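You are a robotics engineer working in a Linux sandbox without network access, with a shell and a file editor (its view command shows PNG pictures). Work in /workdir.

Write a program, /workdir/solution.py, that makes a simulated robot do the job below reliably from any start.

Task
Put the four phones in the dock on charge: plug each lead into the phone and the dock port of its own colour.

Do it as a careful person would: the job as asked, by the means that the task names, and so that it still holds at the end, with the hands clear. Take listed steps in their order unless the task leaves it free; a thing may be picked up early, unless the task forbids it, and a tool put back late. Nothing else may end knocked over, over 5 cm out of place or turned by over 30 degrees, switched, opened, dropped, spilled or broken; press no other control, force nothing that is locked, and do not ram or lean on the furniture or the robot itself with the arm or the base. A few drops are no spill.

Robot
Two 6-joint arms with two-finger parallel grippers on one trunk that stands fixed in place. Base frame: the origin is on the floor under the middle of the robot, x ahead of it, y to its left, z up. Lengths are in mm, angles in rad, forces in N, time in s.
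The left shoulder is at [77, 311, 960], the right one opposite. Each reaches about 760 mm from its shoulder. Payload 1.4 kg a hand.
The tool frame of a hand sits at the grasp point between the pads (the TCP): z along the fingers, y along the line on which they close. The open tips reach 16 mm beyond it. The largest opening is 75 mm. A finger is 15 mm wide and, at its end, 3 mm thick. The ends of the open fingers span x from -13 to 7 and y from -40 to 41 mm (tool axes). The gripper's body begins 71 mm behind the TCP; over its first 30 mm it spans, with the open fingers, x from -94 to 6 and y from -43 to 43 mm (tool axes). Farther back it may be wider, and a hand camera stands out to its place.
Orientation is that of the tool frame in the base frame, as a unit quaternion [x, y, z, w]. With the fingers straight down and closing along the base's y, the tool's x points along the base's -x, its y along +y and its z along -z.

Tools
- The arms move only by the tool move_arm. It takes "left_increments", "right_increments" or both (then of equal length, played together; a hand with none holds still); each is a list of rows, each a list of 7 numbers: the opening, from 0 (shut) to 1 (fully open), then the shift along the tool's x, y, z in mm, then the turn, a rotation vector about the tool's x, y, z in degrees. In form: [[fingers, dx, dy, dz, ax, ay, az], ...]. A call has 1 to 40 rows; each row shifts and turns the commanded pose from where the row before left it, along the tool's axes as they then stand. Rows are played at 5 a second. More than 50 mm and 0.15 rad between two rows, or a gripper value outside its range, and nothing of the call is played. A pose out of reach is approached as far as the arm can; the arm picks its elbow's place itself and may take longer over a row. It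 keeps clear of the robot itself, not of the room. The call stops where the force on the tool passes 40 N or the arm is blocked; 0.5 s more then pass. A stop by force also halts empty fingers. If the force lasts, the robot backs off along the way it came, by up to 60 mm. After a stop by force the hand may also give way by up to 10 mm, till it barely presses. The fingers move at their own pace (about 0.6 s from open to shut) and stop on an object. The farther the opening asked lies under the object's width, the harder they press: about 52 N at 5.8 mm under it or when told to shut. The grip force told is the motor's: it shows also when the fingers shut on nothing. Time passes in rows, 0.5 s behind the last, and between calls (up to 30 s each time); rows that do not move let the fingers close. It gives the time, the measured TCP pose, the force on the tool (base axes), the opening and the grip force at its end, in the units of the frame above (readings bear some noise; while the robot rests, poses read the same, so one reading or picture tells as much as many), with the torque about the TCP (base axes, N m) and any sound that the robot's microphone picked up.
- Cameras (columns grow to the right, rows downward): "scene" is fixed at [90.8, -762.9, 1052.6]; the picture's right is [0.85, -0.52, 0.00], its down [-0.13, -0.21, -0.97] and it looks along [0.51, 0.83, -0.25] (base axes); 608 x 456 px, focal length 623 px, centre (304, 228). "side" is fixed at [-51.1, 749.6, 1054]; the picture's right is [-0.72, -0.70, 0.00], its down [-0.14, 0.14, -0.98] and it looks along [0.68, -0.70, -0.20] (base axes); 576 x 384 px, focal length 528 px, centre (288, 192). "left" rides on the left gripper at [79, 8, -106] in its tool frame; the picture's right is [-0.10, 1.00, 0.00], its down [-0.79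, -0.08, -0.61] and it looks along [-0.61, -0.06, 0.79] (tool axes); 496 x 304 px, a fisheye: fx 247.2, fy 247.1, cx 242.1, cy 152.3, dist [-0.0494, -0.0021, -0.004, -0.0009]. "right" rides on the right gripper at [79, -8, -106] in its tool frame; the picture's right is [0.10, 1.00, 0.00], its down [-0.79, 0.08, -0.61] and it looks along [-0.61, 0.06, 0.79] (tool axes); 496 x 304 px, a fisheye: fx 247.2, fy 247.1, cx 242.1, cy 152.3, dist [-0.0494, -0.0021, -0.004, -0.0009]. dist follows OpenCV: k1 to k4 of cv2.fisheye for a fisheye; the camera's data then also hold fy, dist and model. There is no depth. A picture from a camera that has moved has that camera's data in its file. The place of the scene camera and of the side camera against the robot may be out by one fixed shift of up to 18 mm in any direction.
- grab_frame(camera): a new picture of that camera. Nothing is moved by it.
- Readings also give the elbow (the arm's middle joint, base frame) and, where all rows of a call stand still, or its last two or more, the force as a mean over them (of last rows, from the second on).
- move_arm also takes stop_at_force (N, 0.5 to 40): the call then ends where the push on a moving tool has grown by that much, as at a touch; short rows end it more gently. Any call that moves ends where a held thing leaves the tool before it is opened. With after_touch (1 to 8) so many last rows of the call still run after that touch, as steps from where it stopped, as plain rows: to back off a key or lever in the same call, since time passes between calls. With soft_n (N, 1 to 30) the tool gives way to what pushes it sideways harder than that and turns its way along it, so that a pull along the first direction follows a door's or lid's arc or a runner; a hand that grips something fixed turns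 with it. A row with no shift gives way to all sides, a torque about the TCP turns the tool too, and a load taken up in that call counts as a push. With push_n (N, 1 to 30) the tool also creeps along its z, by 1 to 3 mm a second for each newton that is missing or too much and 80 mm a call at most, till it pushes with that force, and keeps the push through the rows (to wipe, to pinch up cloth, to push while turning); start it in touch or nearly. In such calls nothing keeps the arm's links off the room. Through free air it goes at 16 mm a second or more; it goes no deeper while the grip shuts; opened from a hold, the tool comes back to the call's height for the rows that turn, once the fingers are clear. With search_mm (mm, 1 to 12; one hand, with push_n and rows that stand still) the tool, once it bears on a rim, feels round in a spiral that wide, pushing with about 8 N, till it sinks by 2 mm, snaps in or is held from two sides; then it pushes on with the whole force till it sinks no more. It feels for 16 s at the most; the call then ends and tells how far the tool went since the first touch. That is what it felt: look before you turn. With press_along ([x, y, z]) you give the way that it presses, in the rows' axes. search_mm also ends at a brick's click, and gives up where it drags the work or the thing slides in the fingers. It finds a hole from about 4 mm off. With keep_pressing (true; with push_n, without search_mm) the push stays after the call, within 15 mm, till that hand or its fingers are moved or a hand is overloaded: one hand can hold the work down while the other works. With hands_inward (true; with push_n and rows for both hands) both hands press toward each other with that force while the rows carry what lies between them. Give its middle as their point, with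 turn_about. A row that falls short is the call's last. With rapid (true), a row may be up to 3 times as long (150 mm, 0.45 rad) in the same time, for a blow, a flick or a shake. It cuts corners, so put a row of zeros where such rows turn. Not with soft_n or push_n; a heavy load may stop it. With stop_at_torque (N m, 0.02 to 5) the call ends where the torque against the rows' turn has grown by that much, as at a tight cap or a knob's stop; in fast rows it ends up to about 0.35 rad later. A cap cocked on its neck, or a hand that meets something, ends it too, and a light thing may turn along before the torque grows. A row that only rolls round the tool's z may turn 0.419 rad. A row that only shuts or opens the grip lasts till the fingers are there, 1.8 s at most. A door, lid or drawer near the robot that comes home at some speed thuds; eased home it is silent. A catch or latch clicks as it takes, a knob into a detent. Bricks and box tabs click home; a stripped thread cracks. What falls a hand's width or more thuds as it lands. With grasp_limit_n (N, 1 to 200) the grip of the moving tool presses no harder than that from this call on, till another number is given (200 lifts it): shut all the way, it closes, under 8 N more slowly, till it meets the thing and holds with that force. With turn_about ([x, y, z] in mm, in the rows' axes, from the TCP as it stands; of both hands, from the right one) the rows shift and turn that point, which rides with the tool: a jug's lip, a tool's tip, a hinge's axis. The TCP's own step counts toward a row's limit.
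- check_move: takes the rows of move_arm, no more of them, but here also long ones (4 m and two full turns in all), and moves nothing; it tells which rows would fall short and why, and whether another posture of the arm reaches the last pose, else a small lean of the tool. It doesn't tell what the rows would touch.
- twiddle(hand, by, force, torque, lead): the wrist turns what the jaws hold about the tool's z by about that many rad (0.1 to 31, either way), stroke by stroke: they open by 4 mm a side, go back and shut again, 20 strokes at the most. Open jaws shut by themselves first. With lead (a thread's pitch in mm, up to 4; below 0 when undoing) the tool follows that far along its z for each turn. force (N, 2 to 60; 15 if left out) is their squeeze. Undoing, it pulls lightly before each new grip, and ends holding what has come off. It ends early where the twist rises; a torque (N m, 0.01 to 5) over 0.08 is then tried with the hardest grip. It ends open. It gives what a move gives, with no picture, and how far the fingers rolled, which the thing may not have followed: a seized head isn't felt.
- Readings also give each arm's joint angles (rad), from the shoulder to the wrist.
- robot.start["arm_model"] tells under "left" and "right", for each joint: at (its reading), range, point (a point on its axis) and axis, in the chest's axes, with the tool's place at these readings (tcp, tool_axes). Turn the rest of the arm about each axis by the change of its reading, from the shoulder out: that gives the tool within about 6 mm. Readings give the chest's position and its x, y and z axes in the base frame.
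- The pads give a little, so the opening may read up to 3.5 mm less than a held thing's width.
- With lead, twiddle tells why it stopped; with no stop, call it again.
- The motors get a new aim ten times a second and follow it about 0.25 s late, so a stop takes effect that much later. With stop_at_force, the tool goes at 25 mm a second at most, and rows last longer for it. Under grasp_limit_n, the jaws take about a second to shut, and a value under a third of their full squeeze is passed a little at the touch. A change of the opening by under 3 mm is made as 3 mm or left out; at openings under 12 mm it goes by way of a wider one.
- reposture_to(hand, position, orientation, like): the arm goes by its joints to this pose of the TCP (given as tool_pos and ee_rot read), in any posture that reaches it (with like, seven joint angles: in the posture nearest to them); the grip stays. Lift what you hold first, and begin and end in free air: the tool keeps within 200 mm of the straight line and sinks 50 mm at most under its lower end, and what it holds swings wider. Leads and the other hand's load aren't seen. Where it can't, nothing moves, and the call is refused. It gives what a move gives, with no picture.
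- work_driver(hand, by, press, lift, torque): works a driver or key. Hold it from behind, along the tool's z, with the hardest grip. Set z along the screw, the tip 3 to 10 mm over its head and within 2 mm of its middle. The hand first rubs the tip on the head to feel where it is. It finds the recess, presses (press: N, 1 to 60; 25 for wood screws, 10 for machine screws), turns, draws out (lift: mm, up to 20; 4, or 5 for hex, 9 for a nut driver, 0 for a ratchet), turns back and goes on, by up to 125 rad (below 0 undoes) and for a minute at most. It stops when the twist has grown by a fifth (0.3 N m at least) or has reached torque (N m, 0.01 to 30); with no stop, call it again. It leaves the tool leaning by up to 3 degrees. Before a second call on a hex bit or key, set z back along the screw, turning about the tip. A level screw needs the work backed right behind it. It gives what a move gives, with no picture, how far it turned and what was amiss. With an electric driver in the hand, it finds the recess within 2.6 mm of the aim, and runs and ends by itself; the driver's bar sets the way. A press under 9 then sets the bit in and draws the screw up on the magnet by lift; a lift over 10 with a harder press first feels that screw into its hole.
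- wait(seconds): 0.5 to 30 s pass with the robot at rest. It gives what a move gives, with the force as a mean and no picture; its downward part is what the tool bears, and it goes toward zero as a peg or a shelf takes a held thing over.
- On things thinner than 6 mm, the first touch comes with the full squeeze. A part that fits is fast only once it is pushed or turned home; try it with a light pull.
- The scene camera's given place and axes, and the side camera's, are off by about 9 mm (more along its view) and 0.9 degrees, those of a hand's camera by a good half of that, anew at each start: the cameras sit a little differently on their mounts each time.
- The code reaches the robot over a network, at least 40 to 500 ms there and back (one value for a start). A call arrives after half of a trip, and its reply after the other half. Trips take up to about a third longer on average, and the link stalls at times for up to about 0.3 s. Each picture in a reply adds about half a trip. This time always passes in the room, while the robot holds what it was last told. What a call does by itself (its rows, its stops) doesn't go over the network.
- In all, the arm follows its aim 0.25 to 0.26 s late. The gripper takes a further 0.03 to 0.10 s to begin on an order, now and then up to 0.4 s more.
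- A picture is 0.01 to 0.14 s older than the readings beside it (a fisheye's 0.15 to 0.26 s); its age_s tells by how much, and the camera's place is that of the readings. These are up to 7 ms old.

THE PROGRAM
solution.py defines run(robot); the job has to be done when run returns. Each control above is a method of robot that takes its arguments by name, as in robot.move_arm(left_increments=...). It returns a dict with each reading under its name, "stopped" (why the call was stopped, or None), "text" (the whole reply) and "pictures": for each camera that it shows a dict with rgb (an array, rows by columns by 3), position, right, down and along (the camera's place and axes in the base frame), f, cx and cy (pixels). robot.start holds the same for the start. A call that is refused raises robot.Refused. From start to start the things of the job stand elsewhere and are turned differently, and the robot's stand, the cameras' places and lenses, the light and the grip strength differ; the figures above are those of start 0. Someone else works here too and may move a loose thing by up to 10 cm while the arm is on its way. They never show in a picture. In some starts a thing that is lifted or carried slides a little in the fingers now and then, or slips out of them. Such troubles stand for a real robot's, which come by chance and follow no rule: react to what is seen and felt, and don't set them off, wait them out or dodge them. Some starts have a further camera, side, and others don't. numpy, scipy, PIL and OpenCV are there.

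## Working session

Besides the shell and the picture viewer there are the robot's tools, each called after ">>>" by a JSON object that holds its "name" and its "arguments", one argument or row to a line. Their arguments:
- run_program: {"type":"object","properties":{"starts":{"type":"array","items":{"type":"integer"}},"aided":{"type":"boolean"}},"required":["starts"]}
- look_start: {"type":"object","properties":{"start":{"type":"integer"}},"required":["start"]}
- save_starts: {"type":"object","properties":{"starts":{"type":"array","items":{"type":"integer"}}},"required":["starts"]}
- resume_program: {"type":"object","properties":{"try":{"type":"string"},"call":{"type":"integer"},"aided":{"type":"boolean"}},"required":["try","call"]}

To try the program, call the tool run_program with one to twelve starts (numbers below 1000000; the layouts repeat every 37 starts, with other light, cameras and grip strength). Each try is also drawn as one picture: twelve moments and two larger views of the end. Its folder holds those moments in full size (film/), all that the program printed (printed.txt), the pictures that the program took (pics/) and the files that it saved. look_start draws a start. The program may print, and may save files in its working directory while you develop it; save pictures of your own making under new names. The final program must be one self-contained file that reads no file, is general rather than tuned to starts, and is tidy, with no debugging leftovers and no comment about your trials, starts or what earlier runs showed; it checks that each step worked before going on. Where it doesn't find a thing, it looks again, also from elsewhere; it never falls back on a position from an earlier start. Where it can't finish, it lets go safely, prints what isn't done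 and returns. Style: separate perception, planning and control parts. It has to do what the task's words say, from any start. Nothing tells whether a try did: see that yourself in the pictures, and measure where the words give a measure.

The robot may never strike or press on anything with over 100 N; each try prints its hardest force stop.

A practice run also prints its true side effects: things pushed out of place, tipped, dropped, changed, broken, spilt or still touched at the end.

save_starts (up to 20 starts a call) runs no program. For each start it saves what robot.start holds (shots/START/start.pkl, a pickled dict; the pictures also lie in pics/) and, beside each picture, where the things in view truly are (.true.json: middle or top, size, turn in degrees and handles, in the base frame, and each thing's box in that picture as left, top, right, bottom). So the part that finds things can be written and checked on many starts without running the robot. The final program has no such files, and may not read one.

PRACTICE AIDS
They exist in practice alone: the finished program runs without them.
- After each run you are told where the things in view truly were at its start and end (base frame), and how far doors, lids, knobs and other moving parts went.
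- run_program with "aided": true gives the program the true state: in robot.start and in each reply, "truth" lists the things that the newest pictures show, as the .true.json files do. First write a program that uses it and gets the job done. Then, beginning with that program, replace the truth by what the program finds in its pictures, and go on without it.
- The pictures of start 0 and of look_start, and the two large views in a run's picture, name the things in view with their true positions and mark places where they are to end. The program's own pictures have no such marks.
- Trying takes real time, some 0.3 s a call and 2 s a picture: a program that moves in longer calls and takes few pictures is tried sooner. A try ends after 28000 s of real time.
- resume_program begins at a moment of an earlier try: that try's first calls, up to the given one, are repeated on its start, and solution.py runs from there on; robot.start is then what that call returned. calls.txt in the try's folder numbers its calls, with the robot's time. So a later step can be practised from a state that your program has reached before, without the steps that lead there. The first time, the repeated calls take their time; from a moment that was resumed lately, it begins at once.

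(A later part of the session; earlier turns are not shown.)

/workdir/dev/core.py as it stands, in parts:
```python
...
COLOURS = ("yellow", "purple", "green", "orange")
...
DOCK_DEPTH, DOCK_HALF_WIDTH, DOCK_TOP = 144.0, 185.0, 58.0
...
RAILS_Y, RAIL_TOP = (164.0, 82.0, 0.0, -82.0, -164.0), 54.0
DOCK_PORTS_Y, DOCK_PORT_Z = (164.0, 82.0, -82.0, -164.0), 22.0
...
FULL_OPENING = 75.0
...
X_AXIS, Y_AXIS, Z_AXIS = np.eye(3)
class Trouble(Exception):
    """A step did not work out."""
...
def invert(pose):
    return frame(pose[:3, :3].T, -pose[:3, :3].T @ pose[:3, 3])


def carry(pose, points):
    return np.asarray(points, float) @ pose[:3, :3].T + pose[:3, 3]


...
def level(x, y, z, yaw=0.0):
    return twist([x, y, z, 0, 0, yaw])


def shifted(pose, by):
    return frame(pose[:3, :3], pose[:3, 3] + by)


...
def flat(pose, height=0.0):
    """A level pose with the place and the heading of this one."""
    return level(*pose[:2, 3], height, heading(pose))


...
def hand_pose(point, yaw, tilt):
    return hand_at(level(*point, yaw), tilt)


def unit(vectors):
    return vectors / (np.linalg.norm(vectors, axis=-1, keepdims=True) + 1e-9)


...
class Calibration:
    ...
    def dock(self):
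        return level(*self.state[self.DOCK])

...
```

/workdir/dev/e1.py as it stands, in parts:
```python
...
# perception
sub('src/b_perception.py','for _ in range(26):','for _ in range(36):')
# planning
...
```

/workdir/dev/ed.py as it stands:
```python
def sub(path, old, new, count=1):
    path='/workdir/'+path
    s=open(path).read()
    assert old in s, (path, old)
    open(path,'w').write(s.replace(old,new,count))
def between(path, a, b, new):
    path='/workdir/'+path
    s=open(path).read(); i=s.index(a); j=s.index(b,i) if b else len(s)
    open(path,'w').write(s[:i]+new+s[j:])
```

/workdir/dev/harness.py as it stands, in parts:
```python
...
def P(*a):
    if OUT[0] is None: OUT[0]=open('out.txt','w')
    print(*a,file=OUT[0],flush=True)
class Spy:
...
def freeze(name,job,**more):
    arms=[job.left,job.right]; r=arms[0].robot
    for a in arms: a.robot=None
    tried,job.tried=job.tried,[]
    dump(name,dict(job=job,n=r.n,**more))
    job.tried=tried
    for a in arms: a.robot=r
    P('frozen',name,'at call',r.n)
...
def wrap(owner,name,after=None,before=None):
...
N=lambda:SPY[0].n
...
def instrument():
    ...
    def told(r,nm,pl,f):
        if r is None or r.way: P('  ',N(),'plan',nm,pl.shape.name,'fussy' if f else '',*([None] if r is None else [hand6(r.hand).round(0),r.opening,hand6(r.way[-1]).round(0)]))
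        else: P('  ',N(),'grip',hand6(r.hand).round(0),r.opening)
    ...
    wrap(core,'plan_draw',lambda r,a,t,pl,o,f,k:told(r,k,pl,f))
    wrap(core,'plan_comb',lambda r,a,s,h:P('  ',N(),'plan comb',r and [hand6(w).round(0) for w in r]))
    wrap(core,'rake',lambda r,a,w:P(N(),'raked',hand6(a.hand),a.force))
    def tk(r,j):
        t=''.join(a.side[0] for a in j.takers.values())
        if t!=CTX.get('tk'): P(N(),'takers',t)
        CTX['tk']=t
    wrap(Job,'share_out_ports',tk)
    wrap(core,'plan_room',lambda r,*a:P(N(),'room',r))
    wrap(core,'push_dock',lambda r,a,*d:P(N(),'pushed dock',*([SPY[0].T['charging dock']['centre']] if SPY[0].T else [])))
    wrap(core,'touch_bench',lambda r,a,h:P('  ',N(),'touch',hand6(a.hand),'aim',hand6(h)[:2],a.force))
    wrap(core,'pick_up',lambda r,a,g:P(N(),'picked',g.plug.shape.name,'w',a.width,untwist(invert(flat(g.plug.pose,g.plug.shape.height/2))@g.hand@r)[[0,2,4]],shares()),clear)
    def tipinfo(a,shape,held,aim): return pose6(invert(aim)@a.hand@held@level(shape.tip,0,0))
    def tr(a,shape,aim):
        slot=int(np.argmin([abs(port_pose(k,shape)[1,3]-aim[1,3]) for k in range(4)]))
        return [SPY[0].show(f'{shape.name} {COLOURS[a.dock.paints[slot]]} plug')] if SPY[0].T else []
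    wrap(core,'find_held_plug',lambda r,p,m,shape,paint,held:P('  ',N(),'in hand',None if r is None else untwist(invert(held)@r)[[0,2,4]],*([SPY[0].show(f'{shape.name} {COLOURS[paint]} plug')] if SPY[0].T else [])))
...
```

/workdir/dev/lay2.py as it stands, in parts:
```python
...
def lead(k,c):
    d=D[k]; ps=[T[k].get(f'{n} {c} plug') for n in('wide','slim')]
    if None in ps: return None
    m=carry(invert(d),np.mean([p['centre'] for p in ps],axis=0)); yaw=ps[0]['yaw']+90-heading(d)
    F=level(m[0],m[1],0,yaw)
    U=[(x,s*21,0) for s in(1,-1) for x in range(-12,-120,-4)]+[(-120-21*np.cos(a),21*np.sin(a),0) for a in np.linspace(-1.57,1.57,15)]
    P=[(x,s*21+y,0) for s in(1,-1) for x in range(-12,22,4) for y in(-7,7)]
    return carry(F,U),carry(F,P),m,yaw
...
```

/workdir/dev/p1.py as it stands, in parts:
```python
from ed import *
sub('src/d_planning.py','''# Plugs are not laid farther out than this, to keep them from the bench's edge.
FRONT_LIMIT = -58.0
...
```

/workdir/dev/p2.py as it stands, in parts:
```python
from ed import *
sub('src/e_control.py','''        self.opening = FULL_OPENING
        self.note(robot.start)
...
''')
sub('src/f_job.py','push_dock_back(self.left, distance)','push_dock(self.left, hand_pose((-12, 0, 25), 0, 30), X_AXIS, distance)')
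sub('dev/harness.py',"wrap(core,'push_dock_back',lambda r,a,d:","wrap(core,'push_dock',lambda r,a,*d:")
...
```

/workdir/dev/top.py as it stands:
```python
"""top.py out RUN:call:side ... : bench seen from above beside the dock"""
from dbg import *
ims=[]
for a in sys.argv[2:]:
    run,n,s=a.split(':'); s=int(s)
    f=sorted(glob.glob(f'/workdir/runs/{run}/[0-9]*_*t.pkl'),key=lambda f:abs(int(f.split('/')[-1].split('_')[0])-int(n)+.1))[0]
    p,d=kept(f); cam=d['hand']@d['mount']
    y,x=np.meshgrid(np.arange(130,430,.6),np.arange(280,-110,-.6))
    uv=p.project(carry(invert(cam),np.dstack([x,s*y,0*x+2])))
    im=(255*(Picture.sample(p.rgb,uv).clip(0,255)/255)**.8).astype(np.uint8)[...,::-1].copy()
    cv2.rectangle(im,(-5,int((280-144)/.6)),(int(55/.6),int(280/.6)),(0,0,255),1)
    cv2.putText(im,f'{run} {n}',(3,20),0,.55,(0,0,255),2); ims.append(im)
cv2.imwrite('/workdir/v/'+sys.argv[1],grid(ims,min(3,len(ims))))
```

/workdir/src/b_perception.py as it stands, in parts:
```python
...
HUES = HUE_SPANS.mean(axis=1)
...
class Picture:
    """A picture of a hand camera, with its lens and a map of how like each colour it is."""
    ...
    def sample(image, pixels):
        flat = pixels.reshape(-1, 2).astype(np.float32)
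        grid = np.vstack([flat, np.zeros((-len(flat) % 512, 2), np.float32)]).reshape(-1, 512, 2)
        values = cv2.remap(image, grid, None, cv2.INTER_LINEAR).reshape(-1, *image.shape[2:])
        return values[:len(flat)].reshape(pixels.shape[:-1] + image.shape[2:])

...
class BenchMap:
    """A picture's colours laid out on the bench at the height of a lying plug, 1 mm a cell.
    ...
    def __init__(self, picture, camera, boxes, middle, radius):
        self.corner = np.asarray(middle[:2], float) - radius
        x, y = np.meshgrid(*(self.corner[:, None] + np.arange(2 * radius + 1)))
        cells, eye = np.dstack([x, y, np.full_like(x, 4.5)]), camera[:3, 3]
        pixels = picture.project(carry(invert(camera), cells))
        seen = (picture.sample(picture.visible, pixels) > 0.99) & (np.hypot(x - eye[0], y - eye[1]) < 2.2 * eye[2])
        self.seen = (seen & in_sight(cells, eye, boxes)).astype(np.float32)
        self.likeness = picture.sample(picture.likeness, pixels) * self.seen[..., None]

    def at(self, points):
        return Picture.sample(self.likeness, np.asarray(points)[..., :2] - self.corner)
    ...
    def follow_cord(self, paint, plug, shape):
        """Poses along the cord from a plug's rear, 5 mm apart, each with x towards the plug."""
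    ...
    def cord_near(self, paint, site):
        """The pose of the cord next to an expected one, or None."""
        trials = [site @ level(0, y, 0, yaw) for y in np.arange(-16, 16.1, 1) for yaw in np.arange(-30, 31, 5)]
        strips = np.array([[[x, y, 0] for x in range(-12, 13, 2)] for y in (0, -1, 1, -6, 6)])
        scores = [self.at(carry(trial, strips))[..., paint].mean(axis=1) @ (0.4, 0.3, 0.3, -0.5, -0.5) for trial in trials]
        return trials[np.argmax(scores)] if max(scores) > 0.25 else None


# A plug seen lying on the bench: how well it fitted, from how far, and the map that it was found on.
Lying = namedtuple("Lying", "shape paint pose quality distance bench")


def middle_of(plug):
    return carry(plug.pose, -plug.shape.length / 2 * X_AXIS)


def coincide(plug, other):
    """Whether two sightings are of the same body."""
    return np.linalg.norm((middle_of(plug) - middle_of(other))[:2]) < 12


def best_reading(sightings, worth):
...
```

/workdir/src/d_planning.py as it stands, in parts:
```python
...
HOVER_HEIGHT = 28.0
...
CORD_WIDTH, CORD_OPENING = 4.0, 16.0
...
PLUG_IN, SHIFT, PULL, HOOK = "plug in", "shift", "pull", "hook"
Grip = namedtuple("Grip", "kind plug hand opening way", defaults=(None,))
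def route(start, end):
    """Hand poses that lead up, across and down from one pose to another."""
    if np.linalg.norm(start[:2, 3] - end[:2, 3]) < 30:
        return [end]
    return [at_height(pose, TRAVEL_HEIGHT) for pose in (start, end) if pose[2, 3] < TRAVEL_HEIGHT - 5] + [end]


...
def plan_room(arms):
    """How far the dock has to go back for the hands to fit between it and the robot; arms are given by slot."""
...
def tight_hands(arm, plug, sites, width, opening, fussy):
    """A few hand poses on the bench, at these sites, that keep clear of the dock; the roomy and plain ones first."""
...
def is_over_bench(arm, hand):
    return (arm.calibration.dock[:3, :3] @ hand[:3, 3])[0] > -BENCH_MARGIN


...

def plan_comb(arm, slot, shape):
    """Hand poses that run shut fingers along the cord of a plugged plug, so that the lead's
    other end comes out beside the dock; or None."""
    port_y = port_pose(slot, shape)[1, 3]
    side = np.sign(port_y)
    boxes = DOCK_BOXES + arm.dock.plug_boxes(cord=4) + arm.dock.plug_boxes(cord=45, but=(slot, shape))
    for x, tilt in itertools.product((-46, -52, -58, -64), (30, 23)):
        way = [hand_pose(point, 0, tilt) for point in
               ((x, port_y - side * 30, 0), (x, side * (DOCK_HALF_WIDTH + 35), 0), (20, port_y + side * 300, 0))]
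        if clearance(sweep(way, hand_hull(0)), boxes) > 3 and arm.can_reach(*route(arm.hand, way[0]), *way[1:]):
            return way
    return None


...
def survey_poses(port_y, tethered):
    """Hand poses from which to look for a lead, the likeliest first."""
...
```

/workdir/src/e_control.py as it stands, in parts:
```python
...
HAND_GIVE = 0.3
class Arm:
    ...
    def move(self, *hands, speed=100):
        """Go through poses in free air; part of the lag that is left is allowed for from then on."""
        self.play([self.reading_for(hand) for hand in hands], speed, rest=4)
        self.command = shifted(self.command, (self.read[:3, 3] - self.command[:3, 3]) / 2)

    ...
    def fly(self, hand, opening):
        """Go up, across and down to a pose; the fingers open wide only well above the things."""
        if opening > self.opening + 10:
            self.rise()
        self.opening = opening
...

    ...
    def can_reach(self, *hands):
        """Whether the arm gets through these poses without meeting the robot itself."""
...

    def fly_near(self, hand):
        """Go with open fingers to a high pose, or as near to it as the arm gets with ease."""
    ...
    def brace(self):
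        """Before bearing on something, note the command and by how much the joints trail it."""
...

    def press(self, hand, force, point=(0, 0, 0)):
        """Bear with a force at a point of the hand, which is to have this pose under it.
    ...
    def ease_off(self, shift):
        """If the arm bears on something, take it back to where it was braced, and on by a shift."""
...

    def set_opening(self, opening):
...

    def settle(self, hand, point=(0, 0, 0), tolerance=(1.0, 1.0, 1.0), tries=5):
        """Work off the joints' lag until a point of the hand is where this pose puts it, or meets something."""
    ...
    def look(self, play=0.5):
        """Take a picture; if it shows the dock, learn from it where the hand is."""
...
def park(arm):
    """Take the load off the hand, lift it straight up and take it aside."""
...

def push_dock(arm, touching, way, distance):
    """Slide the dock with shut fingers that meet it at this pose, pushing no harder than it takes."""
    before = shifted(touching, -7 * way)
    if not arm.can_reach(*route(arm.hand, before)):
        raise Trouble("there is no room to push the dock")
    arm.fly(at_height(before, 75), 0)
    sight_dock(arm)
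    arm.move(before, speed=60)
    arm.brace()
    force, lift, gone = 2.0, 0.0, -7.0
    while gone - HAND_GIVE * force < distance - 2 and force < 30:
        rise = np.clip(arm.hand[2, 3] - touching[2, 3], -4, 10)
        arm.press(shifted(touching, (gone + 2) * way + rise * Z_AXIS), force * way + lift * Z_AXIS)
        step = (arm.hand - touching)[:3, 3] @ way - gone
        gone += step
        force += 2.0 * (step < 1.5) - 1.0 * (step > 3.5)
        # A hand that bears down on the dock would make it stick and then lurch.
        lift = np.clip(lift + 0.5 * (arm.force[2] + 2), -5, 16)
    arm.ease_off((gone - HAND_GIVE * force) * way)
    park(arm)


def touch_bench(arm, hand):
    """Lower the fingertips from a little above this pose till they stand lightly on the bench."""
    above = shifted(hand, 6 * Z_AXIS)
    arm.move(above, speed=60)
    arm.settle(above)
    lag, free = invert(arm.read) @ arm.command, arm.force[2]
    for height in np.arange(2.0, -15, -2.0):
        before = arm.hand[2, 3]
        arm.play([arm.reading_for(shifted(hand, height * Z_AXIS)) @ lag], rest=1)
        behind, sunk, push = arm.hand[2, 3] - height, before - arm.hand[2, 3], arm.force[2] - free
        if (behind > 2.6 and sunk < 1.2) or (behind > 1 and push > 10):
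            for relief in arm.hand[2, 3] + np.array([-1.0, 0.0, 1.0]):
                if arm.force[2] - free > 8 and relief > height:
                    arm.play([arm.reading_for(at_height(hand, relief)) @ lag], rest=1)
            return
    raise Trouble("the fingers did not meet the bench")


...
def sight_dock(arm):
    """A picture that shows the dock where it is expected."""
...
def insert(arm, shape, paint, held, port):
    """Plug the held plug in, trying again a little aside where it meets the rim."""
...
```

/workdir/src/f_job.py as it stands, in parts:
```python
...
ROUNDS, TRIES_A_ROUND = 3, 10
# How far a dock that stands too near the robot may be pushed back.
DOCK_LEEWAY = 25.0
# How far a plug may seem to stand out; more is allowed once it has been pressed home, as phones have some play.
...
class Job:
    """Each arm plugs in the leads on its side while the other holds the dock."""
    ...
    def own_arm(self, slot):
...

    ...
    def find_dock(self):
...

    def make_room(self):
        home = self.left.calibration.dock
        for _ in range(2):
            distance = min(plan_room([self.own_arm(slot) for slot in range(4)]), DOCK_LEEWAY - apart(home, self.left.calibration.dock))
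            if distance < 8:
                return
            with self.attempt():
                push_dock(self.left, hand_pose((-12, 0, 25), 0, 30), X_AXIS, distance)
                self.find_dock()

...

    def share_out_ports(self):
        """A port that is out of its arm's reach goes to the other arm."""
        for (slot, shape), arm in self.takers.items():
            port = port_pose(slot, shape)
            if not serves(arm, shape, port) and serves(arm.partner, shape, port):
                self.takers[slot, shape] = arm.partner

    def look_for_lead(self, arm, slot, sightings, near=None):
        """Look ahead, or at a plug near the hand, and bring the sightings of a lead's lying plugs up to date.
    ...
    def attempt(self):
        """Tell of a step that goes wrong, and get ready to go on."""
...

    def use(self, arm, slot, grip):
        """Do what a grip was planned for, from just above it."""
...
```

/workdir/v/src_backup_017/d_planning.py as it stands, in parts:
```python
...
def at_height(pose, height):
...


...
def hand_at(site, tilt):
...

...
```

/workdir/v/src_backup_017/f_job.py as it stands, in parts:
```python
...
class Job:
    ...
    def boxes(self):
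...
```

```bash
cd /workdir/dev; cp -r ../src ../bak/src_060; cat > ed_tmp.py <<'X'
from ed import *
sub('src/b_perception.py','''        self.likeness = picture.sample(picture.likeness, pixels) * self.seen[..., None]
''','''        self.likeness = picture.sample(picture.likeness, pixels) * self.seen[..., None]
        self.hue = picture.sample(picture.hue, pixels)
''')
sub('src/b_perception.py','''        return trials[np.argmax(scores)] if max(scores) > 0.25 else None
''','''        return trials[np.argmax(scores)] if max(scores) > 0.25 else None

    def lies_over(self, plug, paint):
        """Whether the cord just behind a plug lies over a cord of this colour: that then shows on
        both sides of it, but nowhere runs across unbroken."""
        places = np.arange(-9, 9.1)
        spans = np.array([carry(site @ level(x, 0, 0, yaw), np.outer(places, X_AXIS))[:, :2] - self.corner
                          for site in self.follow_cord(plug.paint, plug.pose, plug.shape)[:16]
                          for x in range(-2, 3) for yaw in range(30, 151, 10)])
        spans = spans[Picture.sample(self.seen, spans).min(axis=1) > 0.99]
        if len(spans) < 200:
            return False
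        tint, ends = Picture.sample(self.hue, spans) @ unit(HUES[paint] - HUES[plug.paint]), np.abs(places) >= 5
        tint -= np.median(tint[:, ends])
        return tint[:, ends].min(axis=1).max() > 0.15 and tint.min(axis=1).max() < 0
''')
sub('src/d_planning.py','''def plan_comb(''','''def plan_lift(arm, plug):
    """A pinch on the bend of a lead, and a way that lifts all of it off the bench and lays it down farther out; or None."""
    ahead = flat(plug.pose)[:3, 0]
    bend = min(plug.bench.follow_cord(plug.paint, plug.pose, plug.shape), key=lambda site: site[:3, 3] @ ahead)
    for hand in tight_hands(arm, plug, [bend, bend @ level(0, 0, 0, 180)], CORD_WIDTH, CORD_OPENING, False):
        rise = [shifted(hand, along * ahead + height * Z_AXIS) for along, height in ((0, 0), (15, 60), (65, 140), (125, 200))]
        for back, out in ((40, 120), (0, 120), (0, 90)):
            way = rise[1:] + [shifted(pose, (-back, arm.sign * out, 0)) for pose in reversed(rise)]
            if (not back or is_over_bench(arm, way[-1])) and arm.can_reach(*route(arm.hand, hand), *way):
                return Grip(PULL, plug, hand, CORD_OPENING, way)
    return None


def run_under_dock(plugs):
    """How far under the dock's side the cords behind these lying plugs run, at the most, and at which x."""
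    strands = [carry(plug.pose, -length * X_AXIS) for plug in plugs for length in range(26, 150, 4)]
    return max(((DOCK_HALF_WIDTH - abs(y), x) for x, y, _ in strands if 0 < x < DOCK_DEPTH), default=(-np.inf, 0))


def plan_comb(''')
between('src/e_control.py','def push_dock(','def touch_bench(','''def slide_dock(arm, start, way, distance, weight=0.0):
    """Take the braced hand along a way till the dock, met at start, has slid so far, pushing no harder than it takes.

    A hand that bears some of the dock's weight keeps its height. Another gives way upwards, since
    bearing down would make the dock stick and then lurch.
    """
    force, lift, gone = 2.0, weight, (arm.hand - start)[:3, 3] @ way
    while gone - HAND_GIVE * force < distance - 2 and force < 30 and (arm.width > 1 or not weight):
        rise = 0 if weight else np.clip(arm.hand[2, 3] - start[2, 3], -4, 10)
        arm.press(shifted(start, (gone + 2) * way + rise * Z_AXIS), force * way + lift * Z_AXIS)
        step = (arm.hand - start)[:3, 3] @ way - gone
        gone += step
        force += 2.0 * (step < 1.5) - 1.0 * (step > 3.5)
        lift = weight or np.clip(lift + 0.5 * (arm.force[2] + 2), -5, 16)
    arm.ease_off((gone - HAND_GIVE * force) * way)


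def push_dock(arm, touching, way, distance):
    """Slide the dock with shut fingers that meet it at this pose."""
    before = shifted(touching, -7 * way)
    if not arm.can_reach(*route(arm.hand, before)):
        raise Trouble("there is no room to push the dock")
    arm.fly(at_height(before, 75), 0)
    sight_dock(arm)
    arm.move(before, speed=60)
    arm.brace()
    slide_dock(arm, touching, way, distance)
    park(arm)


def lift_dock(arm, distance):
    """Take the dock's rear wall by the corner, raise that a little and carry it away from the arm's side."""
    hand = hand_pose((DOCK_DEPTH - 2.5, arm.sign * (DOCK_HALF_WIDTH - 11.5), RAIL_TOP - 3), -arm.sign * 90, 10)
    above, way = shifted(hand, 10 * Z_AXIS), -arm.sign * Y_AXIS
    if not arm.can_reach(*route(arm.hand, hand)):
        raise Trouble("the dock's corner is out of reach")
    arm.fly(shifted(hand, 25 * way + 30 * Z_AXIS), FULL_OPENING)
    arm.opening = 18
    for _ in range(2):
        arm.look()
        arm.move(above)
        arm.settle(above, tolerance=(0.6, 0.6, 1))
    arm.brace()
    for height, force in ((5, 0), (1, 0), (0, 3), (0, 6)):
        arm.press(shifted(hand, height * Z_AXIS), -force * Z_AXIS)
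    try:
        arm.set_opening(0)
        if not 3 < arm.width < 9:
            raise Trouble("the fingers missed the dock's wall")
        hand = arm.hand
        for force in (0, 6, 10, 13, 16, 19, 22):
            arm.press(at_height(hand, arm.hand[2, 3] + 1), force * Z_AXIS)
            if arm.hand[2, 3] - hand[2, 3] > 5 + HAND_GIVE * force:
                break
        slide_dock(arm, at_height(hand, arm.hand[2, 3]), way, distance, force)
    finally:
        arm.set_opening(18)
    park(arm)


''')
between('src/f_job.py','    def make_room(self):','    def share_out_ports','''    def make_room(self, home):
        for _ in range(2):
            back, aside = carry(invert(home) @ self.left.calibration.dock, DOCK_DEPTH / 2 * X_AXIS)[:2] - (DOCK_DEPTH / 2, 0)
            leeway = min(PUSH_LEEWAY, np.sqrt(max(0, DOCK_LEEWAY ** 2 - aside ** 2))) - back
            distance = min(plan_room([self.own_arm(slot) for slot in range(4)]), leeway)
            if distance < 8:
                return
            with self.attempt():
                push_dock(self.left, hand_pose((-12, 0, 25), 0, 30), X_AXIS, distance)
                self.find_dock()

    def take_dock_off(self, slot):
        """Move the dock aside if it stands on the cord of a lead."""
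        arm, sightings = self.own_arm(slot), []
        for pose in survey_poses(DOCK_PORTS_Y[slot], False)[:3]:
            arm.fly_near(pose)
            known = self.look_for_lead(arm, slot, sightings)
            if len(known) == 2:
                break
        depth, x = run_under_dock(known.values())
        if depth > 0 and x > DOCK_DEPTH / 2:
            lift_dock(arm, min(depth + 8, 24))
            self.find_dock()
            depth = -2
        if depth > -4:
            push_dock(arm, hand_at(level(70, arm.sign * (DOCK_HALF_WIDTH + 3), 26), 10, -arm.sign * 25), -arm.sign * Y_AXIS, min(depth + 14, 24))
            self.find_dock()

    def take_lead_off(self, upper, lower):
        """Lay a lead aside if it lies over the cord of another."""
        arm, sightings = self.own_arm(upper), []
        arm.fly_near(survey_poses(DOCK_PORTS_Y[upper], False)[0])
        plugs = self.look_for_lead(arm, upper, sightings).values()
        plug = next((plug for plug in plugs if plug.bench.lies_over(plug, self.dock.paints[lower])), None)
        if plug:
            arm.fly_near(hand_pose(plug.pose[:3, 3] + (-125, 0, 125), 0, 0))
            grip = plan_lift(arm, plug._replace(bench=self.map_bench(arm, arm.look(), plug.pose[:3, 3], 200)))
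            if grip:
                arm.fly(shifted(grip.hand, HOVER_HEIGHT * Z_AXIS), grip.opening)
                self.use(arm, upper, grip)

    def get_ready(self):
        """Find the dock, free the inner leads of what lies on them, and make room for the hands."""
        self.right.fly_near(hand_pose((330, -400, 230), 0, 10))
        self.find_dock()
        home = self.left.calibration.dock
        for inner, outer in ((1, 0), (2, 3)):
            with self.attempt():
                self.take_lead_off(outer, inner)
            with self.attempt():
                self.take_dock_off(inner)
            park(self.own_arm(inner))
        self.make_room(home)

''')
sub('src/f_job.py','''# How far a dock that stands too near the robot may be pushed back.
DOCK_LEEWAY = 25.0''','''# How far a dock that stands too near the robot may be pushed back, and how far it may be moved in all.
PUSH_LEEWAY, DOCK_LEEWAY = 25.0, 40.0''')
sub('src/f_job.py','''self.map_bench(arm, arm.look(), plug.pose[:3, 3], 200)''','''BenchMap(arm.look(), arm.camera, self.dock.boxes(), plug.pose[:3, 3], 200)''')
X
python ed_tmp.py; python - <<'X'
s=open('/workdir/dev/harness.py').read()
s=s.replace("    wrap(core,'plan_room'","""    wrap(BenchMap,'lies_over',lambda r,b,pl,p:r and P('  ',N(),'lies over',COLOURS[pl.paint],pl.shape.name))
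    wrap(core,'plan_lift',lambda r,a,pl:told(r,'lift',pl,False))
    wrap(core,'run_under_dock',lambda r,p:P(N(),'under dock',np.array(r)))
    wrap(core,'lift_dock',lambda r,a,d:P(N(),'lifted dock',round(d),*([SPY[0].T['charging dock']['centre']] if SPY[0].T else [])))
    wrap(Job,'take_lead_off',None,lambda j,*a:freeze('job%03d'%N(),j))
    wrap(core,'plan_room'""")
open('/workdir/dev/harness.py','w').write(s)
X
bash build.sh; cat stub_ready.py; cat > stub_ready.py <<'X'
import sys; sys.path.insert(0,'/workdir/dev')
from harness import *
def run(robot):
    robot=Spy(robot); instrument()
    try:
        job=Job(robot); job.get_ready()
        for arm,slots in ((job.left,(1,0)),(job.right,(2,3))):
            arm.fly_near(hand_pose((-30,arm.sign*300,170),0,8)); P('view',robot.n+1)
            job.look_for_lead(arm,slots[1],[]); park(arm)
        freeze('job%03d'%N(),job)
    except Exception: P(traceback.format_exc())
    P('time',time.time()-robot.t0)
X
cp stub_ready.py ../solution.py
```

```text
import sys; sys.path.insert(0,'/workdir/dev')
from harness import *
def run(robot):
    robot=Spy(robot); instrument()
    wrap(Arm,'press',lambda r,a,h,f,*x:P('   press',N(),np.array(f),'->',hand6(a.hand),a.force))
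    job=Job(robot)
    job.find_dock0=job.find_dock
    n=[0]
    def fd():
        n[0]+=1
        if n[0]==1: job.find_dock0()
        else: robot.grab_frame(camera='scene'); P(robot.T.get('charging dock'))
    job.find_dock=fd
    try: job.get_ready()
    except Exception: P(traceback.format_exc())
```

>>> {"name": "run_program", "arguments": {
  "starts": [2,65,73,15,51,59],
  "aided": true
}}

```text
start 2: the program ran to its end; ended at 154 s after 119 calls; force stops 0; side effects: none; picture: runs/060_start2/film.png
truly, at the start (base frame, mm): yellow lead middle [398.0, 293.0, 722.0]; wide yellow plug middle [489.0, 299.0, 725.0], turned -99.0 degrees; slim yellow plug middle [476.0, 253.0, 724.0], turned -103.0 degrees; purple lead middle [513.0, 277.0, 722.0]; wide purple plug middle [598.0, 259.0, 724.0], turned -115.0 degrees; slim purple plug middle [582.0, 221.0, 724.0], turned -116.0 degrees; green lead middle [400.0, -300.0, 722.0]; wide green plug middle [486.0, -284.0, 724.0], turned -93.0 degrees; slim green plug middle [484.0, -326.0, 724.0], turned -93.0 degrees; orange lead middle [514.0, -338.0, 722.0]; wide orange plug middle [595.0, -315.0, 724.0], turned -127.0 degrees; slim orange plug middle [570.0, -348.0, 724.0], turned -127.0 degrees; ultraviolet curing lamp plug middle [690.0, 508.0, 805.0], turned 0.0 degrees
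truly, at the end (base frame, mm): yellow lead middle [384.0, 416.0, 725.0]; wide yellow plug middle [471.0, 423.0, 724.0], turned -102.0 degrees; slim yellow plug middle [465.0, 381.0, 724.0], turned -98.0 degrees; purple lead middle [513.0, 277.0, 722.0]; wide purple plug middle [598.0, 259.0, 724.0], turned -115.0 degrees; slim purple plug middle [582.0, 221.0, 724.0], turned -116.0 degrees; green lead middle [400.0, -300.0, 722.0]; wide green plug middle [486.0, -284.0, 724.0], turned -93.0 degrees; slim green plug middle [484.0, -326.0, 724.0], turned -93.0 degrees; orange lead middle [514.0, -338.0, 722.0]; wide orange plug middle [595.0, -315.0, 724.0], turned -127.0 degrees; slim orange plug middle [570.0, -348.0, 724.0], turned -127.0 degrees; orange phone middle [525.0, -152.0, 771.0], turned -84.0 degrees; microfibre cloth middle [696.0, -377.0, 723.0], its own corners [[765.0, -444.0, 723.0], [761.0, -314.0, 725.0], [631.0, -313.0, 723.0], [635.0, -442.0, 723.0]], 100% lying open; yellow phone middle [501.0, 93.0, 771.0], turned -84.0 degrees; green phone middle [517.0, -71.0, 771.0], turned -84.0 degrees
truly, parts that move: curing lamp key slides from 0 (shut) to 2 (open) mm: -0 at the start, -0 to -0 on the way, -0 at the end
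Setback: the fingers did not meet the bench.

start 65: the program ran to its end; ended at 159 s after 103 calls; force stops 0; side effects: none; picture: runs/060_start65/film.png
truly, at the start (base frame, mm): yellow lead middle [320.0, 437.0, 723.0]; wide yellow plug middle [408.0, 446.0, 724.0], turned -98.0 degrees; slim yellow plug middle [402.0, 404.0, 725.0], turned -98.0 degrees; purple lead middle [413.0, 392.0, 722.0]; wide purple plug middle [500.0, 400.0, 724.0], turned -99.0 degrees; slim purple plug middle [494.0, 359.0, 724.0], turned -99.0 degrees; green lead middle [371.0, -162.0, 722.0]; wide green plug middle [452.0, -128.0, 724.0], turned -81.0 degrees; slim green plug middle [459.0, -169.0, 724.0], turned -81.0 degrees; orange lead middle [392.0, -263.0, 722.0]; wide orange plug middle [474.0, -230.0, 724.0], turned -82.0 degrees; slim orange plug middle [480.0, -271.0, 724.0], turned -82.0 degrees; yellow phone middle [447.0, 231.0, 771.0], turned -89.0 degrees; purple phone middle [448.0, 149.0, 771.0], turned -89.0 degrees; green phone middle [449.0, 67.0, 771.0], turned -89.0 degrees; charging dock middle [452.0, 108.0, 748.0], turned -89.0 degrees
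truly, at the end (base frame, mm): yellow lead middle [319.0, 561.0, 724.0]; wide yellow plug middle [402.0, 572.0, 724.0], turned -102.0 degrees; slim yellow plug middle [406.0, 529.0, 724.0], turned -97.0 degrees; purple lead middle [413.0, 392.0, 722.0]; wide purple plug middle [500.0, 400.0, 724.0], turned -99.0 degrees; slim purple plug middle [494.0, 359.0, 724.0], turned -99.0 degrees; green lead middle [371.0, -162.0, 722.0]; wide green plug middle [452.0, -128.0, 724.0], turned -81.0 degrees; slim green plug middle [459.0, -169.0, 724.0], turned -81.0 degrees; orange lead middle [392.0, -263.0, 722.0]; wide orange plug middle [474.0, -230.0, 724.0], turned -82.0 degrees; slim orange plug middle [480.0, -271.0, 724.0], turned -82.0 degrees; yellow phone middle [447.0, 231.0, 771.0], turned -89.0 degrees; curing lamp key middle [595.0, 390.0, 784.0], slid to -0.0 (shut 0.0, open 2.0); ultraviolet curing lamp middle [595.0, 430.0, 752.0], turned -90.0 degrees; microfibre cloth middle [596.0, -227.0, 723.0], its own corners [[665.0, -294.0, 723.0], [661.0, -164.0, 725.0], [531.0, -163.0, 723.0], [535.0, -292.0, 723.0]], 100% lying open
truly, parts that move: curing lamp key slides from 0 (shut) to 2 (open) mm: -0 at the start, -0 to -0 on the way, -0 at the end

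start 73: the program ran to its end; ended at 137 s after 101 calls; force stops 0; side effects: none; picture: runs/060_start73/film.png
truly, at the start (base frame, mm): yellow lead middle [399.0, 353.0, 722.0]; wide yellow plug middle [464.0, 413.0, 724.0], turned -61.0 degrees; slim yellow plug middle [484.0, 376.0, 724.0], turned -61.0 degrees; purple lead middle [478.0, 300.0, 722.0]; wide purple plug middle [560.0, 332.0, 724.0], turned -83.0 degrees; slim purple plug middle [566.0, 290.0, 724.0], turned -83.0 degrees; green lead middle [534.0, -157.0, 722.0]; wide green plug middle [622.0, -150.0, 724.0], turned -99.0 degrees; slim green plug middle [616.0, -191.0, 724.0], turned -99.0 degrees; orange lead middle [469.0, -165.0, 723.0]; wide orange plug middle [556.0, -153.0, 725.0], turned -95.0 degrees; slim orange plug middle [552.0, -195.0, 724.0], turned -95.0 degrees; ultraviolet curing lamp plug middle [640.0, 608.0, 805.0], turned 0.0 degrees; ultraviolet curing lamp cord middle [636.0, 534.0, 732.0]; ultraviolet curing lamp middle [645.0, 380.0, 752.0], turned -90.0 degrees; yellow phone middle [467.0, 198.0, 771.0], turned -89.0 degrees
truly, at the end (base frame, mm): yellow lead middle [399.0, 353.0, 722.0]; wide yellow plug middle [464.0, 413.0, 724.0], turned -61.0 degrees; slim yellow plug middle [484.0, 376.0, 724.0], turned -61.0 degrees; purple lead middle [478.0, 300.0, 722.0]; wide purple plug middle [560.0, 332.0, 724.0], turned -83.0 degrees; slim purple plug middle [566.0, 290.0, 724.0], turned -83.0 degrees; green lead middle [534.0, -157.0, 722.0]; wide green plug middle [622.0, -150.0, 724.0], turned -99.0 degrees; slim green plug middle [616.0, -191.0, 724.0], turned -99.0 degrees; orange lead middle [430.0, -280.0, 722.0]; wide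 orange plug middle [517.0, -251.0, 724.0], turned -91.0 degrees; slim orange plug middle [513.0, -300.0, 724.0], turned -82.0 degrees; yellow phone middle [467.0, 198.0, 771.0], turned -89.0 degrees; curing lamp key middle [645.0, 340.0, 784.0], slid to -0.0 (shut 0.0, open 2.0); ultraviolet curing lamp middle [645.0, 380.0, 752.0], turned -90.0 degrees; microfibre cloth middle [646.0, -277.0, 723.0], its own corners [[715.0, -344.0, 723.0], [711.0, -214.0, 725.0], [581.0, -213.0, 723.0], [585.0, -342.0, 723.0]], 100% lying open
truly, parts that move: curing lamp key slides from 0 (shut) to 2 (open) mm: -0 at the start, -0 to -0 on the way, -0 at the end

start 15: the program ran to its end; ended at 346 s after 310 calls; force stops 0; side effects: none; picture: runs/060_start15/film.png
truly, at the start (base frame, mm): yellow lead middle [374.0, 391.0, 722.0]; wide yellow plug middle [443.0, 445.0, 724.0], turned -66.0 degrees; slim yellow plug middle [461.0, 407.0, 724.0], turned -66.0 degrees; purple lead middle [339.0, 300.0, 722.0]; wide purple plug middle [419.0, 336.0, 724.0], turned -80.0 degrees; slim purple plug middle [427.0, 295.0, 724.0], turned -80.0 degrees; green lead middle [479.0, -146.0, 722.0]; wide green plug middle [567.0, -138.0, 724.0], turned -99.0 degrees; slim green plug middle [561.0, -180.0, 724.0], turned -99.0 degrees; orange lead middle [358.0, -246.0, 722.0]; wide orange plug middle [443.0, -269.0, 724.0], turned -119.0 degrees; slim orange plug middle [422.0, -306.0, 724.0], turned -119.0 degrees; yellow phone middle [414.0, 170.0, 771.0], turned -90.0 degrees; purple phone middle [414.0, 88.0, 771.0], turned -90.0 degrees; orange phone middle [414.0, -75.0, 772.0], turned -90.0 degrees; green phone middle [414.0, 6.0, 772.0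], turned -90.0 degrees
truly, at the end (base frame, mm): yellow lead middle [374.0, 391.0, 722.0]; wide yellow plug middle [443.0, 445.0, 724.0], turned -66.0 degrees; slim yellow plug middle [461.0, 407.0, 724.0], turned -66.0 degrees; purple lead middle [339.0, 300.0, 722.0]; wide purple plug middle [419.0, 336.0, 724.0], turned -80.0 degrees; slim purple plug middle [427.0, 295.0, 724.0], turned -80.0 degrees; green lead middle [491.0, -137.0, 722.0]; wide green plug middle [586.0, -138.0, 725.0], turned -109.0 degrees; slim green plug middle [561.0, -180.0, 724.0], turned -99.0 degrees; orange lead middle [358.0, -246.0, 722.0]; wide orange plug middle [443.0, -269.0, 724.0], turned -119.0 degrees; slim orange plug middle [422.0, -306.0, 724.0], turned -119.0 degrees; yellow phone middle [427.0, 181.0, 771.0], turned -86.0 degrees; orange phone middle [442.0, -63.0, 773.0], turned -86.0 degrees; microfibre cloth middle [596.0, -277.0, 723.0], its own corners [[665.0, -344.0, 723.0], [661.0, -214.0, 725.0], [531.0, -213.0, 723.0], [535.0, -342.0, 723.0]], 100% lying open; curing lamp key middle [595.0, 340.0, 784.0], slid to -0.0 (shut 0.0, open 2.0)
truly, parts that move: curing lamp key slides from 0 (shut) to 2 (open) mm: -0 at the start, -0 to -0 on the way, -0 at the end

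start 51: the program ran to its end; ended at 381 s after 287 calls; force stops 0; side effects: none; picture: runs/060_start51/film.png
truly, at the start (base frame, mm): yellow lead middle [356.0, 498.0, 722.0]; wide yellow plug middle [419.0, 560.0, 724.0], turned -59.0 degrees; slim yellow plug middle [440.0, 524.0, 724.0], turned -59.0 degrees; purple lead middle [415.0, 446.0, 722.0]; wide purple plug middle [499.0, 472.0, 724.0], turned -86.0 degrees; slim purple plug middle [502.0, 431.0, 724.0], turned -86.0 degrees; green lead middle [463.0, -69.0, 722.0]; wide green plug middle [545.0, -31.0, 724.0], turned -86.0 degrees; slim green plug middle [548.0, -73.0, 724.0], turned -86.0 degrees; orange lead middle [350.0, -202.0, 722.0]; wide orange plug middle [418.0, -146.0, 724.0], turned -64.0 degrees; slim orange plug middle [437.0, -183.0, 724.0], turned -64.0 degrees; yellow phone middle [427.0, 268.0, 771.0], turned -91.0 degrees; purple phone middle [425.0, 186.0, 771.0], turned -91.0 degrees; charging dock middle [427.0, 145.0, 748.0], turned -91.0 degrees; curing lamp key middle [595.0, 440.0, 784.0], slid to -0.0 (shut 0.0, open 2.0)
truly, at the end (base frame, mm): yellow lead middle [356.0, 498.0, 722.0]; wide yellow plug middle [419.0, 560.0, 724.0], turned -59.0 degrees; slim yellow plug middle [440.0, 524.0, 724.0], turned -59.0 degrees; purple lead middle [415.0, 446.0, 722.0]; wide purple plug middle [499.0, 472.0, 724.0], turned -86.0 degrees; slim purple plug middle [502.0, 431.0, 724.0], turned -86.0 degrees; green lead middle [463.0, -69.0, 722.0]; wide green plug middle [545.0, -31.0, 724.0], turned -86.0 degrees; slim green plug middle [548.0, -73.0, 724.0], turned -86.0 degrees; orange lead middle [350.0, -202.0, 722.0]; wide orange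 plug middle [418.0, -146.0, 724.0], turned -64.0 degrees; slim orange plug middle [437.0, -183.0, 724.0], turned -64.0 degrees; yellow phone middle [436.0, 278.0, 771.0], turned -90.0 degrees; curing lamp key middle [595.0, 440.0, 784.0], slid to -0.0 (shut 0.0, open 2.0); ultraviolet curing lamp middle [595.0, 480.0, 752.0], turned -90.0 degrees; teal phone middle [615.0, -340.0, 724.0], turned 86.0 degrees
truly, parts that move: curing lamp key slides from 0 (shut) to 2 (open) mm: -0 at the start, -0 to -0 on the way, -0 at the end

start 59: the program ran to its end; ended at 167 s after 136 calls; force stops 0; side effects: none; picture: runs/060_start59/film.png
truly, at the start (base frame, mm): yellow lead middle [492.0, 324.0, 722.0]; wide yellow plug middle [576.0, 352.0, 724.0], turned -85.0 degrees; slim yellow plug middle [580.0, 310.0, 724.0], turned -85.0 degrees; purple lead middle [556.0, 178.0, 722.0]; wide purple plug middle [625.0, 232.0, 724.0], turned -66.0 degrees; slim purple plug middle [643.0, 194.0, 724.0], turned -66.0 degrees; green lead middle [466.0, -255.0, 722.0]; wide green plug middle [554.0, -257.0, 724.0], turned -105.0 degrees; slim green plug middle [543.0, -298.0, 724.0], turned -105.0 degrees; orange lead middle [530.0, -426.0, 722.0]; wide orange plug middle [606.0, -383.0, 724.0], turned -74.0 degrees; slim orange plug middle [618.0, -423.0, 724.0], turned -74.0 degrees
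truly, at the end (base frame, mm): yellow lead middle [492.0, 324.0, 722.0]; wide yellow plug middle [576.0, 352.0, 724.0], turned -85.0 degrees; slim yellow plug middle [580.0, 310.0, 724.0], turned -85.0 degrees; purple lead middle [556.0, 178.0, 722.0]; wide purple plug middle [625.0, 232.0, 724.0], turned -66.0 degrees; slim purple plug middle [643.0, 194.0, 724.0], turned -66.0 degrees; green lead middle [465.0, -258.0, 722.0]; wide green plug middle [554.0, -258.0, 724.0], turned -102.0 degrees; slim green plug middle [543.0, -298.0, 724.0], turned -105.0 degrees; orange lead middle [530.0, -426.0, 722.0]; wide orange plug middle [606.0, -383.0, 724.0], turned -74.0 degrees; slim orange plug middle [618.0, -423.0, 724.0], turned -74.0 degrees; orange phone middle [544.0, -175.0, 771.0], turned -94.0 degrees; yellow phone middle [559.0, 69.0, 771.0], turned -94.0 degrees; curing lamp key middle [745.0, 240.0, 784.0], slid to -0.0 (shut 0.0, open 2.0); ultraviolet curing lamp middle [745.0, 280.0, 752.0], turned -90.0 degrees
truly, parts that move: curing lamp key slides from 0 (shut) to 2 (open) mm: -0 at the start, -0 to -0 on the way, -0 at the end
```

```bash
cd /workdir; for s in 2 15 51 59; do echo == $s; grep -v "look\|located\|frozen\|check" runs/060_start$s/out.txt | cut -c1-170; done; cd dev; python - <<'X'
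import re,subprocess
a=[]
for s,k,sg in ((2,0,1),(65,0,1),(73,1,-1),(15,1,-1),(51,1,-1),(59,0,1)):
    n=re.findall(r'view (\d+)',open(f'/workdir/runs/060_start{s}/out.txt').read())[k]; a.append(f'060_start{s}:{n}:{sg}')
subprocess.run(['python','top.py','a.png']+a)
X
```

```text
== 2
   45 plugs yellow [('slim', array([ 72., 281.,   3., -15.]), 0.79, 296), ('wide', array([ 91., 327.,   4., -12.]), 0.73, 305)]
   45 lies over yellow wide
   50 plan lift wide  [-62. 350.   0.  77. -18.   0.] 16.0 [-62. 470.   0.  77. -18.   0.]
   58 touch [-63.8 350.5   0.   77.3 -18.   -0. ] aim [-63.4 349.9] [-1.4 -0.3  8.1]
59 pinched 0.6
71 TROUBLE in touch_bench the fingers did not meet the bench
-- recover
   85 plugs purple [('wide', array([192., 272.,   4., -29.]), 0.85, 360), ('slim', array([172., 235.,   4., -29.]), 0.73, 351)]
85 under dock [-66.9 142.6]
   90 plugs orange [('slim', array([ 105., -334.,    4.,  -39.]), 0.85, 300), ('wide', array([ 134., -302.,    4.,  -40.]), 0.74, 312)]
   93 plugs green [('wide', array([  30., -254.,    4.,   -7.]), 0.83, 263)]
   96 plugs green []
   99 plugs green []
99 under dock [-64.9   0.5]
109 room 0
view 112
   112 plugs yellow [('slim', array([ 73., 411.,   4.,  -6.]), 0.71, 359), ('wide', array([ 83., 452.,   4.,  -9.]), 0.74, 377)]
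view 117
   117 plugs orange [('slim', array([ 104., -331.,    4.,  -36.]), 0.72, 345), ('wide', array([ 132., -301.,    4.,  -38.]), 0.7, 362)]
time 90.38280296325684
== 15
   45 plugs yellow [('slim', array([129., 366.,   4.,  23.]), 0.69, 324), ('wide', array([112., 405.,   4.,  26.]), 0.84, 327)]
   48 plugs purple [('wide', array([ 88., 291.,   4.,   9.]), 0.94, 295), ('slim', array([ 96., 249.,   4.,   7.]), 0.77, 302)]
48 under dock [-52.7   2.7]
   53 plugs orange [('slim', array([  89., -360.,    4.,  -29.]), 0.92, 304), ('wide', array([ 110., -323.,    4.,  -27.]), 0.87, 307)]
   56 plugs green [('wide', array([ 236., -188.,    4.,   -5.]), 0.83, 394), ('slim', array([ 229., -229.,    4.,   -4.]), 0.67, 382)]
56 under dock [10.  90.2]
90 lifted dock 18 [423.0, 50.0, 750.0]
151 pushed dock [423.0, 59.0, 750.0]
223 room 30
244 pushed dock [440.0, 59.0, 750.0]
300 room 10
view 303
   303 plugs yellow [('slim', array([129., 347.,   4.,  11.]), 0.67, 372)]
view 308
   308 plugs orange [('slim', array([  35., -367.,    3.,  -30.]), 0.8, 320), ('wide', array([  58., -333.,    4.,  -28.]), 0.73, 327)]
time 192.75930213928223
== 51
   45 plugs yellow [('slim', array([ 88., 387.,   3.,  34.]), 0.84, 312), ('wide', array([ 65., 424.,   4.,  37.]), 0.72, 317)]
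   48 plugs purple [('slim', array([154., 289.,   4.,   4.]), 0.96, 329), ('wide', array([150., 331.,   4.,   6.]), 0.94, 330)]
48 under dock [-93.5   8.6]
   53 plugs orange [('wide', array([  82., -283.,    4.,   23.]), 0.73, 299), ('slim', array([ 100., -319.,    4.,   22.]), 0.72, 309)]
   56 plugs green [('slim', array([ 207., -210.,    4.,    9.]), 0.79, 380)]
   59 plugs green [('wide', array([ 209., -171.,    3.,    7.]), 0.81, 340), ('slim', array([ 213., -213.,    4.,    6.]), 0.83, 335)]
59 under dock [  5.8 143.5]
88 lifted dock 14 [431.0, 147.0, 748.0]
152 pushed dock [431.0, 155.0, 748.0]
208 room 10
229 pushed dock [442.0, 156.0, 748.0]
277 room 0
view 280
   280 plugs yellow [('slim', array([ 81., 373.,   4.,  26.]), 0.72, 348), ('wide', array([ 60., 410.,   3.,  31.]), 0.83, 346)]
view 285
   285 plugs orange [('slim', array([  75., -335.,    4.,   23.]), 0.87, 350), ('wide', array([  58., -298.,    4.,   21.]), 0.78, 339)]
time 197.40823459625244
== 59
   45 plugs yellow [('slim', array([ 85., 353.,   3.,  12.]), 0.76, 296), ('wide', array([ 78., 395.,   4.,  12.]), 0.76, 304)]
   48 plugs purple [('slim', array([155., 245.,   4.,  27.]), 0.83, 334), ('wide', array([135., 281.,   4.,  27.]), 0.78, 318)]
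48 under dock [ 7.  24.8]
70 pushed dock [555.0, -53.0, 748.0]
   113 plugs orange [('slim', array([ 160., -325.,    5.,   22.]), 0.87, 335)]
   116 plugs green [('wide', array([  99., -208.,    4.,   -7.]), 0.75, 308), ('slim', array([  90., -249.,    3.,   -7.]), 0.79, 296)]
116 under dock [-11.6   1.9]
126 room 0
view 129
   129 plugs yellow [('slim', array([ 85., 366.,   4.,  12.]), 0.75, 346), ('wide', array([ 79., 408.,   4.,  12.]), 0.81, 351)]
view 134
   134 plugs orange [('slim', array([ 169., -365.,    4.,   12.]), 0.64, 400), ('wide', array([ 156., -326.,    4.,   12.]), 0.56, 387)]
time 93.33402752876282
```

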